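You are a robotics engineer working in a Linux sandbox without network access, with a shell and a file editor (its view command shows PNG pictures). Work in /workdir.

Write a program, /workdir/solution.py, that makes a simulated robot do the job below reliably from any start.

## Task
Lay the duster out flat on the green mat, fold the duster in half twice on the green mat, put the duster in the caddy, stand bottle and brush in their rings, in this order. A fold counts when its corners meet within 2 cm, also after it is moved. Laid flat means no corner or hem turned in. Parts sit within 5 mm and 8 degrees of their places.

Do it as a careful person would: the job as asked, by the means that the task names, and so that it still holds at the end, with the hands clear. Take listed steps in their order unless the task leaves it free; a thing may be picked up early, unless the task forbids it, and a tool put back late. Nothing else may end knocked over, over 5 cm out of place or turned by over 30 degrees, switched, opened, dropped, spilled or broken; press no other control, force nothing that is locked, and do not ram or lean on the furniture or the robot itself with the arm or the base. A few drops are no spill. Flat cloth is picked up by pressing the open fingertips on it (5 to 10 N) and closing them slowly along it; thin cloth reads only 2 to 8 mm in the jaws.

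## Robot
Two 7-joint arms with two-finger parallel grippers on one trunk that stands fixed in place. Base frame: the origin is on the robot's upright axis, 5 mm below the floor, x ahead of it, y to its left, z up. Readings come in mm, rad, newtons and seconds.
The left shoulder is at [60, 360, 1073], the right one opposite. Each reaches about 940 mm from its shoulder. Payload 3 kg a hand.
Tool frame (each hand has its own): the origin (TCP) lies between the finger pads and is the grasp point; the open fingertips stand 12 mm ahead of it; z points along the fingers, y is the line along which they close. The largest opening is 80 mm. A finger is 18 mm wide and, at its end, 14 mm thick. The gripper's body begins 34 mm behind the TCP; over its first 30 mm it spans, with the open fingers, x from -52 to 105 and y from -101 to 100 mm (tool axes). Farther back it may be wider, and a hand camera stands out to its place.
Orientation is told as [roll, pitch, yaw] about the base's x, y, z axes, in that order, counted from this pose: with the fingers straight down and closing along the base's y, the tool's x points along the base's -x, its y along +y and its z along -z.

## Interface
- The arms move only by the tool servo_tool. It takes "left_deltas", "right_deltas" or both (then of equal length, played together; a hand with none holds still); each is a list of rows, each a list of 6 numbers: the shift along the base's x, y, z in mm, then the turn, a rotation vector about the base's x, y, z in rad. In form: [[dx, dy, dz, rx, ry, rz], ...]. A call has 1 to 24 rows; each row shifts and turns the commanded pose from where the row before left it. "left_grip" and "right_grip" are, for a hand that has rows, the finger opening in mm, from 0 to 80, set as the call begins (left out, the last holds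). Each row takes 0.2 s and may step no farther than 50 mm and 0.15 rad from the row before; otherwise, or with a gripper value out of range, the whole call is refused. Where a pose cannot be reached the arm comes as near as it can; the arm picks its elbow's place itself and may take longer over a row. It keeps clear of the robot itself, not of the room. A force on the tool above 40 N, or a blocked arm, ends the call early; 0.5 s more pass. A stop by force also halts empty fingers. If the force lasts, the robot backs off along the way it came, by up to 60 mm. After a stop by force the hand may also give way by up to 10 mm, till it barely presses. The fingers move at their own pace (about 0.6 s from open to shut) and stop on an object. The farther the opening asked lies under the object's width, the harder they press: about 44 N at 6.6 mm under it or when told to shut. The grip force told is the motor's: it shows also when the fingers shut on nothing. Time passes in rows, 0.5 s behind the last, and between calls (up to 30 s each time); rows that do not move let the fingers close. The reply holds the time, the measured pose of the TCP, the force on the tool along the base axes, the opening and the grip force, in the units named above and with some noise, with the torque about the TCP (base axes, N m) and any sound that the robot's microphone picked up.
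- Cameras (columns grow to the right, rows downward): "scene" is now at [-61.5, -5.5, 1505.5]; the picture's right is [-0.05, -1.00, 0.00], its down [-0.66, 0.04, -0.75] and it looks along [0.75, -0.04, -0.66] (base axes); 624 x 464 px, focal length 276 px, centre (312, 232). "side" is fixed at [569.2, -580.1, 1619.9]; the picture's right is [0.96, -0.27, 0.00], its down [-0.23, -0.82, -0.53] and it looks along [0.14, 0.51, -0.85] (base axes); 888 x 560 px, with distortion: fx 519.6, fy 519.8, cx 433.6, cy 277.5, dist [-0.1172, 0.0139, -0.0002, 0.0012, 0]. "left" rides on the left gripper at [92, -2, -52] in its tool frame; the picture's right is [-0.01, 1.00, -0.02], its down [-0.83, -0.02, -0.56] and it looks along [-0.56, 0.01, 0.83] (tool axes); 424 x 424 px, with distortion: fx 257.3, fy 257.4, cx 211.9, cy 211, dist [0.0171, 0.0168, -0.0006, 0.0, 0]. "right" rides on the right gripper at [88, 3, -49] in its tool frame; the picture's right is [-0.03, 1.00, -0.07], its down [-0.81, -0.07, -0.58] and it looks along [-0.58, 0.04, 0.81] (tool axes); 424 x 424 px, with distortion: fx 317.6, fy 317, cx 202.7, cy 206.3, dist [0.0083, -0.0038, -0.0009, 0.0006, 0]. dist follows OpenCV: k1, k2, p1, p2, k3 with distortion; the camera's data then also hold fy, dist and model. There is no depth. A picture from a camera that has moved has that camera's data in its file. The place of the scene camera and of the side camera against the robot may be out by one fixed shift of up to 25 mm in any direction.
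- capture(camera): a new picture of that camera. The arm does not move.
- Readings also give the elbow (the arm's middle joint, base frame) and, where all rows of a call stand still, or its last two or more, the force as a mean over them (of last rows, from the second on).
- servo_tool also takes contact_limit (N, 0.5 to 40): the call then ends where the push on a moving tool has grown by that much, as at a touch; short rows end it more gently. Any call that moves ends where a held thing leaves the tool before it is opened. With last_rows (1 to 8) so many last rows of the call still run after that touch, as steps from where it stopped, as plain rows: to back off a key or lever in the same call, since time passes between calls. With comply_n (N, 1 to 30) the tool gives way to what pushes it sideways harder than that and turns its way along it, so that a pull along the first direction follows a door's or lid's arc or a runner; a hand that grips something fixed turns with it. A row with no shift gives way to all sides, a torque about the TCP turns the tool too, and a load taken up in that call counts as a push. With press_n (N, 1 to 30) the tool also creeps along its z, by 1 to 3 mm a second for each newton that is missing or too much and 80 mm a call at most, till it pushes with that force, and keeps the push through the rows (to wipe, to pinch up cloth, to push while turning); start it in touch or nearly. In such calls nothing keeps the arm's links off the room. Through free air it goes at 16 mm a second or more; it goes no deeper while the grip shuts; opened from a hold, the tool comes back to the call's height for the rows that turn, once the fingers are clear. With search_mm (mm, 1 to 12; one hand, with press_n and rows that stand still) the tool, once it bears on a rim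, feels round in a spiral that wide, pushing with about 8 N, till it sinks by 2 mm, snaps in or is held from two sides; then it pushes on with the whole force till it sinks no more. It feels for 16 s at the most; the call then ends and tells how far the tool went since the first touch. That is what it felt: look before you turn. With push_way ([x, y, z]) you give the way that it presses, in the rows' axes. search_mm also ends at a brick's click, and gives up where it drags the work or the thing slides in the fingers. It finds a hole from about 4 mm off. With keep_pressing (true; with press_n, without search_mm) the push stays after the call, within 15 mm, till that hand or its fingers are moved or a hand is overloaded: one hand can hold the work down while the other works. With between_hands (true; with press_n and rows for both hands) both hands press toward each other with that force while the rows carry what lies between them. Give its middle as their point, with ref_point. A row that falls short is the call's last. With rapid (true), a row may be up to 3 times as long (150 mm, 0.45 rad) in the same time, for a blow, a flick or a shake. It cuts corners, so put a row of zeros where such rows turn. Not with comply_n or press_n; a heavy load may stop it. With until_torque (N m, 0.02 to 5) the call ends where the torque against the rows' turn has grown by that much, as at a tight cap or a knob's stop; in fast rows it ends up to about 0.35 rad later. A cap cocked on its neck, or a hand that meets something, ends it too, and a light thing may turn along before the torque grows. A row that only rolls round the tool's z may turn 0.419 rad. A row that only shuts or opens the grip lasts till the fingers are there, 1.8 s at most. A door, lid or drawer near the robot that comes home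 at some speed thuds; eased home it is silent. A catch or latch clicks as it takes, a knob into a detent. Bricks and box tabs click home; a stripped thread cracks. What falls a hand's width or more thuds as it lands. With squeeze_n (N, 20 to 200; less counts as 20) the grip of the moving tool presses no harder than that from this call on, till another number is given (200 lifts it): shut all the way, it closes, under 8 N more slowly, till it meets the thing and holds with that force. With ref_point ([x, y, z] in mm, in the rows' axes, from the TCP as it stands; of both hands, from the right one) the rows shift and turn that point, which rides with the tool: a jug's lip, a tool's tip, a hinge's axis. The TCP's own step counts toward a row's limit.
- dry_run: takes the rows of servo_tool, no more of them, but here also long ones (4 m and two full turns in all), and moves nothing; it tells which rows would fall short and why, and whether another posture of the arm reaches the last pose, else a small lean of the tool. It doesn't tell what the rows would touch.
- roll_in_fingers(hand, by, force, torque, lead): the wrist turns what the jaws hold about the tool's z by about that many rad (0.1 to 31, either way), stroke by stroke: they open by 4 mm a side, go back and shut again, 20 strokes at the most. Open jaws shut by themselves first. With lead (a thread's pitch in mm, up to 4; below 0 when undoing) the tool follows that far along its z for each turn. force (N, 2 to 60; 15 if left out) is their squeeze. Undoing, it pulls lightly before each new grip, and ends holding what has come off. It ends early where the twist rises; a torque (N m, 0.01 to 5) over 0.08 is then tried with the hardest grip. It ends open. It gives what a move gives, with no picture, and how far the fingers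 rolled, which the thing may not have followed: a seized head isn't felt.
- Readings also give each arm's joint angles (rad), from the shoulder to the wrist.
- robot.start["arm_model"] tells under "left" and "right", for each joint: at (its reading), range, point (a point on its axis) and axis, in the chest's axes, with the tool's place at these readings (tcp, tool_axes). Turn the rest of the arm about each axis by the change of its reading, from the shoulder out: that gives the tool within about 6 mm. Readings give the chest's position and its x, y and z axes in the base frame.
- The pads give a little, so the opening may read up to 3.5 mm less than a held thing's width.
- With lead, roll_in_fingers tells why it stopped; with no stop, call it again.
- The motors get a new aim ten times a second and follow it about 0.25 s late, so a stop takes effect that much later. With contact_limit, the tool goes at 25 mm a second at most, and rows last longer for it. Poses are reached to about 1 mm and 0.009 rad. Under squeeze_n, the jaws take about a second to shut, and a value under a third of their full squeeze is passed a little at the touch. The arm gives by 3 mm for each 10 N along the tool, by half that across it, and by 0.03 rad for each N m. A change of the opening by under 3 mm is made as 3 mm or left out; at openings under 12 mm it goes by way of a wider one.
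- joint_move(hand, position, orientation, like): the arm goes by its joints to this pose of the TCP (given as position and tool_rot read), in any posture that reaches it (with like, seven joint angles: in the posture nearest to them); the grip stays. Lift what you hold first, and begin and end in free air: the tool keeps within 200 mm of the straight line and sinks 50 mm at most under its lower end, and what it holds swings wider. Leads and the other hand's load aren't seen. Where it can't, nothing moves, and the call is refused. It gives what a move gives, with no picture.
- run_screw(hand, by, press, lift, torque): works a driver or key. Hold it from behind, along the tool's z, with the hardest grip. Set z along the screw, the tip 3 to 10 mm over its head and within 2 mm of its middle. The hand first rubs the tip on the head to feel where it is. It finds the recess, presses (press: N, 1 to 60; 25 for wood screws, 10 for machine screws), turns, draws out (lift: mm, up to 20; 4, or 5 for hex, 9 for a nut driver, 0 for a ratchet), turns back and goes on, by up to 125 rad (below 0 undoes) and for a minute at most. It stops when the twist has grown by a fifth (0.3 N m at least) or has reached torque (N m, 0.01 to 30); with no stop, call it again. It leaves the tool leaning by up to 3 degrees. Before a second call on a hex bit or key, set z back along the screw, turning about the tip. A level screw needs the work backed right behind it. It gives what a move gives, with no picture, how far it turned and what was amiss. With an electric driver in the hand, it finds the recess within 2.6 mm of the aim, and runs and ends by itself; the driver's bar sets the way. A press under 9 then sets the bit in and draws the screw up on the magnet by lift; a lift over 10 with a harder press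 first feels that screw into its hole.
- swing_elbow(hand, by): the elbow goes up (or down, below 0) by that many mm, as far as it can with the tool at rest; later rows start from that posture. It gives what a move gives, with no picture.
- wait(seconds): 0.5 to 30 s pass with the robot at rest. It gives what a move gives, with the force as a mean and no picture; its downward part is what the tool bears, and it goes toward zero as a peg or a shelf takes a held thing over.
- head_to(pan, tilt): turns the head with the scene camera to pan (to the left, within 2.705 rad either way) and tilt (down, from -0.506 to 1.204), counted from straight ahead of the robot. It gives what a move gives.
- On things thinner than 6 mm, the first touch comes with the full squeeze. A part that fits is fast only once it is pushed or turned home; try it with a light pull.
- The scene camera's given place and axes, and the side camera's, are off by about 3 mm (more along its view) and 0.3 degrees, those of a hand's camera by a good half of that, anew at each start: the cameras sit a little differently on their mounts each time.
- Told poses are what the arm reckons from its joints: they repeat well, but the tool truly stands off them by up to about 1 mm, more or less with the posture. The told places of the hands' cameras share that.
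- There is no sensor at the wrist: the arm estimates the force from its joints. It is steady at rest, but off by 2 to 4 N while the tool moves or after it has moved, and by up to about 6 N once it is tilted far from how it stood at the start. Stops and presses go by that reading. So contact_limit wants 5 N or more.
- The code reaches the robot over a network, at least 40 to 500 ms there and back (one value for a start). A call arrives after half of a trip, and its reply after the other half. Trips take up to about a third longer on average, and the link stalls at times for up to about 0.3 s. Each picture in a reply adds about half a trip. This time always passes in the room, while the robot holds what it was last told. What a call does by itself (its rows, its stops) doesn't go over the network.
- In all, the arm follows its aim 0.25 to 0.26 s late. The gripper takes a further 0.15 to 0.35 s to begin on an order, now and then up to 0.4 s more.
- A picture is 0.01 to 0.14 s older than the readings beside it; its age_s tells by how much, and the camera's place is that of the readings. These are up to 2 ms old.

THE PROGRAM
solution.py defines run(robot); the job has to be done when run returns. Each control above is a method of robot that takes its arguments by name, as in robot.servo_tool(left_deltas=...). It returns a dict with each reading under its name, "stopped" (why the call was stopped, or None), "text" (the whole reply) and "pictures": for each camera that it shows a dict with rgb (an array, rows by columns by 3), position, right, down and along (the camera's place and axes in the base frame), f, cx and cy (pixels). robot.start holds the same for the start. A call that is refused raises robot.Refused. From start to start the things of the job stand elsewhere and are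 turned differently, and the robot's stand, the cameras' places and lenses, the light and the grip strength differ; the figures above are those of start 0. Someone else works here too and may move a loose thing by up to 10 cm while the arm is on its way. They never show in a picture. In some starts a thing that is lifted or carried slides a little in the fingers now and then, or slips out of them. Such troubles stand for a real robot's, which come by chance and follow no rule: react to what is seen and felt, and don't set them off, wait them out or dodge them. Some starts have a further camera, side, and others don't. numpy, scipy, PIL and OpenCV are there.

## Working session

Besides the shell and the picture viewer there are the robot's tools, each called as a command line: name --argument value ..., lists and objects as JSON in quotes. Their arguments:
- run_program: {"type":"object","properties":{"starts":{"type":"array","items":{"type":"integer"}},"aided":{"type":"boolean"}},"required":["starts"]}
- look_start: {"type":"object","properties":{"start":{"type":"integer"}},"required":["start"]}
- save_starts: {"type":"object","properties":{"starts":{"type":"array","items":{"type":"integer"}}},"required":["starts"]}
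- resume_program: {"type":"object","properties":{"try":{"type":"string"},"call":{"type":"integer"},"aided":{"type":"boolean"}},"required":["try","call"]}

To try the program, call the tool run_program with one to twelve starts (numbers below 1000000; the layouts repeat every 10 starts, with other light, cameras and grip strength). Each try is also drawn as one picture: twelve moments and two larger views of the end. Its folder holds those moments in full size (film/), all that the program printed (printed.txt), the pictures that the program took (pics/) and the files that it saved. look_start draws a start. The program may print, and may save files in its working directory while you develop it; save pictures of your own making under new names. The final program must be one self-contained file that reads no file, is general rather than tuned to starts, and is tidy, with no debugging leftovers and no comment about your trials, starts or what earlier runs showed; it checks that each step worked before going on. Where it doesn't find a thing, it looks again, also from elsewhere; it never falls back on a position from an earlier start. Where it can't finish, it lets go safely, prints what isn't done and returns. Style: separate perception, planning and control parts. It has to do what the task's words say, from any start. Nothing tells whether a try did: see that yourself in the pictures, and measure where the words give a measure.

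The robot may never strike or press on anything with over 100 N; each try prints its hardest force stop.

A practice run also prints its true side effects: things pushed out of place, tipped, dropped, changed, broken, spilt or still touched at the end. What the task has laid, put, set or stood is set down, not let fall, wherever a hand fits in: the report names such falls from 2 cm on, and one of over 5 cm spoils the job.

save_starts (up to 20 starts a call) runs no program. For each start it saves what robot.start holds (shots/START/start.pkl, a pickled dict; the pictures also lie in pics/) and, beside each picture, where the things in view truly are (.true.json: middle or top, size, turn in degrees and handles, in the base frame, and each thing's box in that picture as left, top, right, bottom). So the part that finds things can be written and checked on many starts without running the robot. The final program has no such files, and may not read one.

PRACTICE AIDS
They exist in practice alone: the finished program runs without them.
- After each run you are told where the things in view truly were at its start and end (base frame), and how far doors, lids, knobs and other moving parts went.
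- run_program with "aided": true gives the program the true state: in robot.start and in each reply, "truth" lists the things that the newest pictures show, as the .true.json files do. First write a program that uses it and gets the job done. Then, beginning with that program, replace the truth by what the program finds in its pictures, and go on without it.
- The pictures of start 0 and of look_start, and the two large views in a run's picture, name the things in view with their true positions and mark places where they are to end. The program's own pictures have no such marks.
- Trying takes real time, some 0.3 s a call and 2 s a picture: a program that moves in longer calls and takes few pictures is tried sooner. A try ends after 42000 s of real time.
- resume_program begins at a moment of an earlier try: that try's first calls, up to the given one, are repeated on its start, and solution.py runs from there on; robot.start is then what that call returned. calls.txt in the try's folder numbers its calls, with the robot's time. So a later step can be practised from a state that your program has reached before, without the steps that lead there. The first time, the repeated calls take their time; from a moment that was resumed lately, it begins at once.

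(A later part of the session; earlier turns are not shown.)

```bash
cd /workdir && wc -l src/*.py && cat src/p3_planning.py
```

```text
  171 src/p1_geometry.py
  462 src/p2_perception.py
  520 src/p3_planning.py
  144 src/p4_control.py
  572 src/p5_job.py
 1869 total
# ----------------------------------------------------------------------------------------------------------------
# Planning
# ----------------------------------------------------------------------------------------------------------------

TIP_INSET = 13.0
PLUCK_INSET = 62.0
TUG_REACH = 900.0
SPLAY = 0.2
SCOOP_DIP = 0.72
SCOOP_REACH = 10.4
SCOOP_POSES = 4
PART_LIFT = 58.0
PART_OPENING = 64.0
PART_STANDOFF = 2.0
FALLEN_PLAY = 20.0
COMPASS = np.arange(16) * np.pi / 8
SKEWS = np.linspace(-0.8, 0.8, 9)

# Paths as (x, z) or (x, z, dip of the jaws), x counted from the table's edge, the far hem or the bay's middle.
FIRST_ARC = ((-292, 52, 0.85), (-258, 98, 1.1), (-195, 132, 1.3), (-122, 114, 1.35), (-42, 58, 1.55), (-22, 28, 1.9))
SECOND_ARC = ((-286, 55, 0.85), (-250, 100, 1.2), (-190, 130, 1.5), (-121, 122, 1.6), (-69, 80, 1.7), (-16, 42, 1.9))
HOIST = ((15, 90, 0.72), (65, 165, 0.8), (110, 215, 0.97), (110, 255, 0.97))
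LAY = ((83, 255, 0.97), (83, 200, 0.97), (52, 182, 0.9), (13, 152, 0.9), (-23, 112, 0.9), (-49, 72, 1.05),
       (-65, 43, 1.3))

# Cloth of one, two and four layers, with its half sizes, and how it is taken: it overhangs the table, the jaws come
# in at the height under, read at least thickness when shut, follow the path and open to release.
Ply = namedtuple("Ply", "height half overhang under thickness path release")
SHEET = Ply(LAYER, DUSTER_SIDE / np.array([2, 2]), 26.0, -4.0, 1.0, FIRST_ARC, 30.0)
STRIP = Ply(2 * LAYER, DUSTER_SIDE / np.array([4, 2]), 33.0, 2.0, 4.0, SECOND_ARC, 40.0)
STACK = Ply(4 * LAYER, DUSTER_SIDE / np.array([4, 4]), 38.0, 10.0, 7.0, LAY, 40.0)

PALM = np.vstack([
    box_points([-22, 0, 22], np.linspace(-101, 101, 11), [-36]),
    box_points([-32, 32], np.linspace(-101, 101, 5), [-70, -95]),
    box_points([-52], [-30, 0, 30], [-50, -90]),
    box_points([75, 106], [-18, 18], [-34, -68]),
    [at(radius * towards(angle), height) for angle in np.arange(12) * np.pi / 6
     for height, radius in ((-110, 46), (-160, 50), (-210, 56), (-280, 56))],
])


def finger_shapes(opening):
    """A cloud of points around each finger, in the tool's frame."""
    pad = opening / 2
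    finger = np.vstack([box_points([-11, 0, 11], [pad - 2, pad + 8, pad + 17], [-12, 13]),
                        box_points([-12, 12], [pad + 5, pad + 50], [-45])])
    return [finger, finger * (1, -1, 1)]


def held_at(pose, shape):
    return pose.point + shape @ pose.axes.T


def backed_off(pose):
    """The pose from which the hand's camera looks at what the fingers are to take."""
    return shifted(pose, pose.axes @ (-10.0, 0.0, -90.0))


def withdrawn(pose):
    return shifted(pose, 10 * UP - 60 * pose.axes[:, 2])


def carried_over(pose, start, goal):
    """The pose that stands to the goal place as the given one does to the start."""
    axes = turn(UP, goal.yaw - start.yaw)
    return Pose(at(goal.centre) + axes @ (pose.point - at(start.centre)), axes @ pose.axes)


def shifted_plan(plan, shift):
    return plan._replace(poses=[shifted(pose, shift) for pose in plan.poses])


def gap(points, box):
    beside = length((np.abs(spin(points[:, :2] - box.centre, -box.yaw)) - box.half).clip(0)) - box.rounding
    return np.maximum(beside, points[:, 2] - box.top).min()


def between(start, goal):
    """Centres on the way from one place to the other, and how far each is turned from the first."""
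    count = 4 + int(abs(goal.yaw - start.yaw) / 0.5)
    return np.linspace(start.centre, goal.centre, count), np.linspace(0, goal.yaw - start.yaw, count)


def drawn_along(corners, index, goals):
    """Where the four corners come to lie when one is drawn to each of the goals, as the cloth does not stretch."""
    moved = np.tile(np.roll(corners, -index, axis=0), (len(goals), 1, 1))
    for share in np.linspace(0.25, 1, 4):
        moved[:, 0] = corners[index] + share * (goals - corners[index])
        for lead, follower in ((0, 1), (0, 3), (0, 2), (1, 2), (3, 2)):
            span = moved[:, follower] - moved[:, lead]
            taut = DUSTER_SIDE * (1.0 if (follower - lead) % 2 else np.sqrt(2))
            moved[:, follower] -= span * (1 - taut / np.maximum(length(span), taut))[:, None]
    return np.roll(moved, index, axis=1)


def shortfalls(corners, targets):
    """How much closer each two of the corners lie than their targets do."""
    spans, wanted = (length(points[..., None, :] - points[..., None, :, :]) for points in (corners, targets))
    return (wanted - spans).clip(0)


def disorder(corners, targets):
    """How far sets of four corners are from their targets, and from spanning the whole square."""
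    return ((corners - targets) ** 2).sum(axis=(-1, -2)) + (shortfalls(corners, targets) ** 2).sum(axis=(-1, -2))


def corner_tip(corners, index):
    return Tip(corners[index], unit(corners[index - 2] - corners[index]), np.pi / 2)


def best_plan(lay_out, choices, good_enough=np.inf):
    """The best of the plans that lay_out makes for the choices, or the first that is good enough."""
    plans = []
    for choice in choices:
        with suppress(Setback):
            plans.append(lay_out(choice))
            if plans[-1].score >= good_enough:
                break
    if not plans:
        raise Setback("no hand has a clear way")
    return max(plans, key=lambda plan: plan.score)


class Arm:
    """Kinematics of one arm, for many postures at once. The elbow stays up and the wrist unflipped."""

    SEEDS = np.array([[0.0, 0.4, 0.0, 1.8, twist, 1.1, roll] for twist in (0.0, -1.6, 1.6) for roll in (-2.4, 0.8)])

    def __init__(self, model, chest, frame):
        self.reference = np.array(model["at"], float)
        self.low, self.high = np.array(model["range"], float).T
        self.low[[2, 3, 5]], self.high[2] = (-1.0, 0.5, 0.0), 1.0
        self.pivots = frame.from_base(np.add(model["point"], chest))
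        self.hinges = np.array([unit(axis) for axis in model["axis"]]) @ frame.axes
        self.tool = Pose(frame.from_base(np.add(model["tcp"], chest)),
                         frame.axes.T @ Rotation.from_matrix(np.transpose(model["tool_axes"])).as_matrix())
        self.shoulder, elbow, wrist = self.pivots[[1, 3, 5]]
        self.span = length(elbow - self.shoulder) + length(wrist - elbow)
        self.wrist = (self.tool.point - wrist) @ self.tool.axes

    def bearing(self, point):
        return heading(point[:2] - self.shoulder[:2])

    def leaned(self, point, wanted):
        """The wanted axes for the tool at that point, leaning outward no more than the reach demands."""
        for lean in np.arange(0.0, 1.2, 0.04):
            axes = turn(at(towards(self.bearing(point) - np.pi / 2)), lean) @ wanted
            reach = (point - self.shoulder) @ axes
            if np.hypot(length(reach[:2]) - length(self.wrist[:2]), reach[2] - self.wrist[2]) < self.span - 16:
                break
        return axes

    def forward(self, angles):
        """The tool's poses, and the joints' places and axes."""
        axes, shift = np.tile(np.eye(3), (len(angles), 1, 1)), np.zeros((len(angles), 3))
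        pivots, hinges = [], []
        for pivot, hinge, change in zip(self.pivots, self.hinges, (angles - self.reference).T):
            pivots.append(axes @ pivot + shift)
            hinges.append(axes @ hinge)
            axes = axes @ Rotation.from_rotvec(change[:, None] * hinge).as_matrix()
            shift = pivots[-1] - axes @ pivot
        return Pose(axes @ self.tool.point + shift, axes @ self.tool.axes), np.stack(pivots, 1), np.stack(hinges, 1)

    def solve(self, goal, angles, rounds):
        """Postures for the goal poses, and how far they keep from the joints' limits (below 0: out of reach)."""
        for step in range(rounds):
            tool, pivots, hinges = self.forward(angles)
            twist = Rotation.from_matrix(goal.axes @ tool.axes.transpose(0, 2, 1)).as_rotvec()
            error = np.hstack([(goal.point - tool.point) / 300, twist])
            effect = np.concatenate([np.cross(hinges, tool.point[:, None] - pivots) / 300, hinges], axis=2)
            ease = (self.low + 0.5 - angles).clip(0) - (angles - self.high + 0.5).clip(0)
            ease[:, 2] -= 0.3 * angles[:, 2]
            ease *= 0.4 * (step < rounds - 4)
            rest = (error - np.einsum("njk,nj->nk", effect, ease))[..., None]
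            damped = effect.transpose(0, 2, 1) @ effect + 0.002 * np.eye(6)
            change = ease + (effect @ np.linalg.solve(damped, rest))[..., 0]
            change /= np.maximum(1, 2 * np.abs(change).max(axis=1, keepdims=True))
            angles = (angles + change).clip(self.low, self.high)
        return angles, np.minimum(angles - self.low, self.high - angles).min(axis=1) - 20 * length(error)

    def trace(self, paths):
        """For each of the equally long paths: the least margin along it, and its postures."""
        count = len(self.SEEDS)
        angles, postures, margin = np.tile(self.SEEDS, (len(paths), 1)), [], np.inf
        for poses in zip(*paths):
            goal = Pose(*(np.repeat(part, count, axis=0) for part in zip(*poses)))
            angles, spare = self.solve(goal, angles, 9 if postures else 20)
            postures.append(angles)
            margin = np.minimum(margin, spare)
        best = margin.reshape(-1, count).argmax(axis=1) + count * np.arange(len(paths))
        return margin[best], np.stack(postures, axis=1)[best]

    def limbs(self, postures):
        """Points along the forearm and the wrist, for each posture."""
        pivots = self.forward(postures)[1]
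        return np.concatenate([np.linspace(pivots[:, 3], pivots[:, 5], 8, axis=1), pivots[:, 6:]], axis=1)


class Planner:
    """Lays out the hands' paths within the arms' reach and clear of the table and the things on it."""

    def __init__(self, arms, edge):
        self.arms, self.edge, self.things = arms, edge, {}
        self.table = Box(np.array([edge + 2000, 0]), 0.0, 2000.0, 0.0, 0.0)

    def note_caddy(self, caddy):
        """The caddy is three walls, a block that holds the rings, and the room for the duster."""
        far, side = CADDY_HALF - 3
        pieces = (((-far, 0), (0, side)), ((0, side), (far, 0)), ((0, -side), (far, 0)), ((far - 39, 0), (39, side)))
        self.things["caddy"] = [Box(caddy.centre + spin(offset, caddy.yaw), caddy.yaw, half, 5.0, CADDY_RIM)
                                for offset, half in pieces] + [Box(caddy.bay, caddy.yaw, 75.0, 5.0, STACK.height)]

    def note_part(self, part, centre):
        height, radius = np.max(part.profile, axis=0)
        self.things[part.name] = [Box(centre, 0.0, 0.0, radius, height - 24),
                                  Box(centre, 0.0, 0.0, girth(part, part.head) / 2, height + CADDY_FLOOR)]

    def clearance(self, pose, opening):
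        palm = held_at(pose, PALM)
        hand = np.vstack([palm] + [held_at(pose, finger) for finger in finger_shapes(opening)])
        return min([gap(palm, self.table)] + [gap(hand, box) for thing in self.things.values() for box in thing])

    def rank(self, hand, options, opening):
        """Plans for those of the (cost, poses) options that are in reach and clear, the best first."""
        margins, postures = self.arms[hand].trace([poses for _, poses in options]) if options else ([], [])
        plans = []
        for (cost, poses), margin, angles in zip(options, margins, postures):
            room = min(self.clearance(pose, opening) for pose in poses) if margin > 0.02 else 0
            if room > 1:
                plans.append(Plan(hand, poses, angles, 2 * min(margin, 0.35) + min(room, 15) / 20 - cost))
        if not plans:
            raise Setback(f"the {hand} hand has no clear way")
        return sorted(plans, key=lambda plan: -plan.score)

    def choose(self, hand, options, opening=WIDE_OPEN):
        return self.rank(hand, options, opening)[0]

    def choose_pair(self, options, opening):
        """The best plans for both hands at once that keep the palms and the forearms apart."""
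        ranked = [[(plan, [held_at(pose, PALM) for pose in plan.poses], self.arms[hand].limbs(plan.postures))
                   for plan in self.rank(hand, options[hand], opening)[:16]] for hand in HANDS]
        pairs = []
        for (left, left_palms, left_limbs), (right, right_palms, right_limbs) in product(*ranked):
            room = min(min(map(distance, left_palms, right_palms)) - 50,
                       min(map(distance, left_limbs, right_limbs)) - 190,
                       min(map(distance, left_limbs, right_palms)) - 130,
                       min(map(distance, left_palms, right_limbs)) - 130)
            if room > 0:
                score = 0.7 * min(left.score, right.score) + 0.3 * max(left.score, right.score)
                pairs.append(Pair([right, left], score - max(0, 40 - room) / 100))
        if not pairs:
            raise Setback("the hands would be in each other's way")
        return max(pairs, key=lambda pair: pair.score)

    def transit(self, hand, angles, goal, posture):
        """Poses that lead from the present angles to the goal and its posture, over whatever stands between."""
        shares = np.linspace(0, 1, 3 + int(np.abs(posture - angles).max() / 0.35))
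        tool = self.arms[hand].forward(angles + shares[:, None] * (posture - angles))[0]
        tool.point[:, 2] = np.maximum(tool.point[:, 2], np.interp(shares, [0, 1], tool.point[[0, -1], 2]))
        poses = []
        for pose in map(Pose, tool.point[1:-1], tool.axes[1:-1]):
            while self.clearance(pose, WIDE_OPEN) < 45 or pose.point[2] < 100:
                pose = raised(pose, 10)
            poses.append(pose)
        return poses + [goal]

    def lookout(self, hand, camera, target, half, slant=(0.0, 0.0)):
        """A pose whose camera takes in half around the target, beside the fingers.

        The slant is the wanted sideways shift of the camera for each mm of its height.
        """
        mount, focal = camera
        bearing = self.arms[hand].bearing(target)
        aim = mount.axes @ unit([0, -35, focal])
        options = []
        for back in np.arange(0.0, 1.0, 0.12):
            away = unit(at(np.asarray(slant) - back * towards(bearing), 1.0))
            for swing in (0.0, -0.4, 0.4, -0.8, 0.8, -1.4, 1.4, -2.0, 2.0):
                axes = upright(bearing + swing)
                axes = turn(np.cross(away, axes @ aim), np.arccos(min(1.0, -away @ axes @ aim))) @ axes
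                eye = target + away * half * focal / 175
                options.append((back + 0.05 * abs(swing), [Pose(eye - axes @ mount.point, axes)]))
        return self.choose(hand, options)

    def watch(self, hand, camera, target, busy):
        """A low lookout from the hand's own side that keeps clear of the other hand's plan."""
        aware = self.with_things(hands=[Box(pose.point[:2], 0.0, 110.0, 25.0, 450.0) for pose in busy.poses])
        return best_plan(lambda slant: aware.lookout(hand, camera, at(target), 200, (0.0, SIDE[hand] * slant)),
                         (1.9, 1.6, 1.3, 1.0), 1.0)

    def with_things(self, **changes):
        planner = Planner(self.arms, self.edge)
        planner.things = {**self.things, **changes}
        return planner

    def rest(self, hand):
        """A pose out of the other hand's way and out of the head camera's sight."""
        arm, other = self.arms[hand], self.arms["left" if hand == "right" else "right"]
        outward = heading(arm.shoulder - other.shoulder) - SIDE[hand] * 1.45
        return self.choose(hand, [(0, [Pose(arm.shoulder + at(340 * towards(outward), 20), upright(outward))])])

    def touching(self, hand, point, yaw, splay):
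        """The pose whose shut fingertips rest on the cloth at that spot, the wrist leaning to the left by splay."""
        axes = self.arms[hand].leaned(at(point, LAYER + FINGERTIP), turn(AHEAD, -splay) @ upright(yaw))
        return Pose(at(point, LAYER + np.abs(axes[2, :2]) @ (9, 14)) - FINGERTIP * axes[:, 2], axes)

    def strokes(self, hand, spots, turns, yaws, splay=0.0):
        """Options that go over the first spot, then to each spot, turned that far from one of the (cost, yaw)."""
        options = []
        for cost, yaw in yaws:
            poses = [self.touching(hand, spot, yaw + angle, splay) for spot, angle in zip(spots, turns)]
            twist = abs(wrap(yaw + np.mean(turns) - self.arms[hand].bearing(spots[0])))
            lean = max(1 + pose.axes[2, 2] for pose in poses)
            options.append((cost + 0.05 * twist + lean, [raised(poses[0], 80)] + poses))
        return options

    def stroke_pair(self, spots, turns):
        """Both hands stroke along their spots with shut fingers, the wrists leaning apart."""
        yaws = [(0.0, yaw) for yaw in COMPASS]
        return self.choose_pair({hand: self.strokes(hand, spots[hand], turns, yaws, SIDE[hand] * SPLAY)
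                                 for hand in HANDS}, 0.0)

    def tug(self, tip, goal, inward, insets):
        """Shut fingers press on the cloth that far within the tip, and draw the tip to the goal, facing that way."""
        yaws = [(0.25 * np.sin(yaw) ** 2, heading(tip.inward) + yaw) for yaw in COMPASS]
        turns = np.linspace(0, wrap(heading(inward) - heading(tip.inward)), 6)

        def lay_out(choice):
            short, inset, hand = choice
            spots = np.linspace(tip.point + inset * tip.inward, goal + inset * inward - (short, 0), 6)
            spots[:, 0] = spots[:, 0].clip(self.edge + 12)
            plan = self.choose(hand, self.strokes(hand, spots, turns, yaws), 0.0)
            return plan._replace(score=plan.score - (1.2 * short + 0.7 * (inset - TIP_INSET)) / 100)

        return best_plan(lay_out, product((0, 15, 30, 45, 60, 80, 100, 130), insets, HANDS[::-1]), 0.0)

    def spread_place(self, lane):
        """Where the duster is drawn flat: as far on the mat as the arms reach along its far hem."""
        for x in np.arange(-14.0, self.edge + DUSTER_SIDE / 2 + 8, -2.0):
            if self.within_tug(np.linspace(*rectangle(Place((x, lane), 0.0), DUSTER_SIDE / 2 + 8)[1:3], 9)).all():
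                break
        return Place(np.array([x, lane]), 0.0)

    def within_tug(self, points):
        return np.min([length(points - arm.shoulder[:2]) for arm in self.arms.values()], axis=0) < TUG_REACH

    def next_tug(self, corners, targets):
        """The tug at a corner that does most to spread the duster to the four targets."""
        shifts = box_points(*[np.arange(-120.0, 121.0, 6.0)] * 2, [0])[:, :2]
        choices = []
        for index, target in enumerate(targets):
            goals = target + shifts
            goals = goals[(goals[:, 0] > self.edge + 4) & (goals[:, 1] < targets[:, 1].max() + 15)]
            goals = goals[self.within_tug(goals) & (length(goals - corners[index]) > 8)]
            if len(goals):
                gains = disorder(corners, targets) - disorder(drawn_along(corners, index, goals), targets)
                choices.append((gains.max(), index, goals[gains.argmax()]))
        for _, index, goal in sorted(choices, key=lambda choice: -choice[0]):
            with suppress(Setback):
                plan = self.tug(corner_tip(corners, index), goal, corner_tip(targets, index).inward, (20, 34, 48, 62))
                if length(plan.poses[-1].point - plan.poses[1].point) > 6:
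                    return plan
        raise Setback("no corner of the duster can be drawn any farther")

    def pluck(self, tip):
        """The fingers pinch the cloth up behind the tip, and lay it down farther in."""
        spots = tip.point + np.outer((PLUCK_INSET, PLUCK_INSET + 50), tip.inward)
        yaws = [(0.25 * np.sin(yaw) ** 2, heading(tip.inward) + yaw) for yaw in COMPASS]

        def lay_out(hand):
            options = self.strokes(hand, spots, (0.0, 0.0), yaws)
            return self.choose(hand, [(cost + 8 * abs(poses[1].axes[2, 1]), poses) for cost, poses in options])

        return best_plan(lay_out, HANDS[::-1], 0.9)

    def shift_pack(self, start, goal):
        """One wide open hand presses on the middle of the folded cloth and takes it to the goal."""
        centres, turns = between(start, goal)
        yaws = [(0.0, start.yaw), (0.0, start.yaw + np.pi)]
        return best_plan(lambda hand: self.choose(hand, self.strokes(hand, centres, turns, yaws)), HANDS[::-1], 0.9)

    def shift_sheet(self, start, goal):
        """Both hands press on the flat duster, ahead of its middle if they can, and take it to the goal."""
        centres, turns = between(start, goal)

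        def lay_out(ahead):
            spots = {hand: [centre + spin((ahead, 100 * SIDE[hand]), start.yaw + angle)
                            for centre, angle in zip(centres, turns)] for hand in HANDS}
            return self.stroke_pair(spots, turns)

        return best_plan(lay_out, (90, 65, 40, 15, -10), 0.5)

    def haul(self, corners, goals):
        """Both hands draw the single layer by its two near corners."""
        return self.stroke_pair({hand: np.linspace(corner, goal, 4) + (48, -32 * SIDE[hand])
                                 for hand, corner, goal in zip(HANDS, corners, goals)}, np.zeros(4))

    def scoop(self, y, ply, skew, flip, onward=()):
        """Down before the table's edge, in under the overhanging hem at that y, up to the grip and onward."""
        way_in = (65, 110), (60, ply.under), (0, ply.under), (0, 38)
        path = [(SCOOP_REACH - back, z, SCOOP_DIP) for back, z in way_in]
        return [Pose(np.array([self.edge + x, y, z]), level_jaws(0.0, dip, skew, flip))
                for x, z, dip in (*path, *onward)]

    def folds(self, y, far_hem, ply):
        """Options that scoop up the hem at that y and take it over to that spot of the far hem.

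        Jaws that end higher or less steep let go earlier, as the hem then falls farther.
        """
        options = []
        for lift, steepest, skew, flip in product((0, 9, 18), (1.9, 1.7, 1.5, 1.3), SKEWS, (1, -1)):
            if lift or steepest > 1.4:
                early = 0.35 * lift + 21 * (1.9 - steepest)
                arc = [*ply.path[:-2], *np.add(ply.path[-2:], (-early, lift, 0))]
                poses = [Pose(at(far_hem + (x, 0), z), level_jaws(0.0, min(dip, steepest), skew, flip))
                         for x, z, dip in arc]
                options.append((3.5 * skew ** 2 - 0.8 * steepest + 0.03 * lift, self.scoop(y, ply, skew, flip) + poses))
        return options

    def fold_sheet(self, grips, far):
        """Both hands take the hem at their y over to the far hem, which they first draw to x = far or nearer."""
        def lay_out(x):
            options = {hand: self.folds(y, np.array([x, y]), SHEET) for hand, y in grips.items()}
            plans, score = self.choose_pair(options, SHEET.release)
            return Pair(plans, score - 0.04 * (far - x))

        return best_plan(lay_out, far - np.array([0, 10, 25, 40]), 2.3)

    def stow(self, hand, y, bay):
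        """Scoops the stack up by its loose corners, carries it hanging and lays it along a diagonal of the bay."""
        options = []
        for lift, skew, flip, yaw in product((0, 7, 14), SKEWS, (1, -1), (bay.yaw - np.pi / 4, bay.yaw + np.pi / 4)):
            poses = self.scoop(y, STACK, skew, flip, HOIST)
            poses += [Pose(at(bay.centre + x * towards(yaw), z), level_jaws(yaw, dip, skew, flip))
                      for x, z, dip in STACK.path]
            options.append((1.5 * skew ** 2 + 0.08 * lift, poses[:-1] + [raised(poses[-1], lift)]))
        return self.choose(hand, options, STACK.release)

    def seats(self, hand, part, ring):
        """Plans that hold the part over the ring, take it down into the ring and leave it there."""
        options = []
        for lean, swing, roll in product(np.arange(0.35, 1.3, 0.15), np.arange(-10, 11) * 0.15, part.rolls):
            axes = turn(UP, self.arms[hand].bearing(ring) + swing) @ turn(LEFT, -lean) @ upright(np.pi + roll)
            seat = Pose(at(ring, part.head + CADDY_FLOOR) - PART_STANDOFF * axes[:, 2], axes)
            options.append((0.5 * abs(lean - 0.5) + 0.2 * abs(swing) + abs(roll),
                            [raised(seat, PART_LIFT - CADDY_FLOOR), seat, backed_off(seat)]))
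        return self.rank(hand, options, PART_OPENING)

    def room_for_part(self, points):
        """For each thing: how far it is from the points on the table, and its top."""
        return [(gap(points, box._replace(top=np.inf)), box.top) for thing in self.things.values() for box in thing]

    def carry_height(self, spots, radius=36.0):
        """How high a part that takes up that radius has to be on its way along the spots."""
        way = np.linspace([at(spot) for spot in spots[:-1]], [at(spot) for spot in spots[1:]], 16).reshape(-1, 3)
        return max([PART_LIFT] + [top + 20 for room, top in self.room_for_part(way) if room < radius])

    def stand(self, hand, part, spot, ring):
        """A look at the part, its grip and its lift, a low way past whatever stands between, and then a seat."""
        options = []
        for seat, swing, detour in product(self.seats(hand, part, ring)[:12], np.arange(-3, 4) * 0.4, (0, 45, 90)):
            over = seat.poses[0]
            change = wrap(self.arms[hand].bearing(spot) + swing - heading(over.axes[:, 2]))
            via = 0.3 * spot + 0.7 * ring - detour * unit(over.axes[:2, 2])
            spots = [spot, (spot + via) / 2, via, (via + ring) / 2, ring]
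            turns = [turn(UP, share * change) @ over.axes for share in (1, 0.5, 0, 0, 0)]
            way = [Pose(at(point, part.head) - PART_STANDOFF * axes[:, 2], axes) for point, axes in zip(spots, turns)]
            lift = self.carry_height(spots)
            options.append((0.2 * abs(swing) + detour / 250 + (lift - PART_LIFT) / 100 - seat.score,
                            [backed_off(way[0]), way[0], *(raised(pose, lift) for pose in way), *seat.poses]))
        return self.choose(hand, options, PART_OPENING)

    def fallen_grips(self, part, stance, height, any_lean):
        """(cost, pose) of the grips at that height along a fallen part that leave room for the hand, best first."""
        grips, opening = [], girth(part, height) + FALLEN_PLAY
        leans = np.arange(0.5, 2.8 if any_lean else 1.6, 0.25)
        for roll, lean in product(np.arange(20) * np.pi / 10, np.r_[leans, -leans]):
            across = turn(stance.axis, roll) @ at(towards(heading(stance.axis) - np.pi / 2))
            along = turn(across, lean) @ -stance.axis
            behind = (np.subtract(part.profile, (height, 0)) @ towards(abs(lean))).max()
            for standoff in (2, 7, 12, 16):
                pose = Pose(stance.foot + height * stance.axis - standoff * along,
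                            np.c_[np.cross(across, along), across, along])
                lowest = held_at(pose, np.vstack(finger_shapes(opening)))[:, 2].min()
                room = min(lowest, self.clearance(pose, opening), 34 + standoff - behind)
                if room > 1.5:
                    grips.append((standoff / 8 - min(room, 6) / 10 + 0.5 * along[2], pose))
                    break
        return sorted(grips, key=lambda grip: grip[0])

    def set_aside(self, hand, part, stance, height, lying):
        """Grips the fallen part at that height, turns it upright or level and takes it to a free spot of the table."""
        size, radius = lying * np.max(part.profile, axis=0)
        pivot = stance.foot + size / 2 * stance.axis
        spots = [spot for spot in box_points([-90, -20], np.arange(-100, 700, 20), [radius])
                 if min(self.room_for_part(spot[None]))[0] > 75 + size / 3]
        if not spots:
            raise Setback(f"there is no free spot for the {part.name}")
        spot = min(spots, key=lambda spot: length(spot - pivot))
        carry = max(self.carry_height([pivot, spot], 36 + size / 2) + radius + 15, pivot[2] + 40)
        way = [at(pivot, carry)] * 3 + list(np.linspace(at(pivot, carry), at(spot, carry), 3)) + [spot]
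        hinge, tilt = at(towards(heading(stance.axis) - np.pi / 2)), np.arccos(stance.axis[2]) - lying * np.pi / 2
        options = []
        for (cost, grip), yaw in product(self.fallen_grips(part, stance, height, lying)[:30], np.arange(-4, 5) * 0.75):
            turns = [turn(UP, yaw * min(k / 5, 1)) @ turn(hinge, tilt * min(k / 3, 1)) for k in range(len(way))]
            poses = [Pose(point + axes @ (grip.point - pivot), axes @ grip.axes) for point, axes in zip(way, turns)]
            options.append((cost + 0.1 * abs(yaw) + lying * (1 + turns[-1][0] @ stance.axis),
                            [withdrawn(grip), grip, *poses, withdrawn(poses[-1])]))
        return self.choose(hand, options, girth(part, height) + FALLEN_PLAY)

    def rescue(self, part, stance, tried):
        """The best way to set the fallen part aside: upright if it can be, and not by a grip that was tried before."""
        def lay_out(choice):
            hand, lying, height = choice
            plan = self.set_aside(hand, part, stance, height, lying)
            cost = 1.3 * lying + 0.5 * (1 - height / part.head) + 0.6 * tried.count(height)
            return Rescue(plan, height, plan.score - cost)

        return best_plan(lay_out, product(HANDS, (False, True), (part.head, *part.grips)), 1.2)
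```

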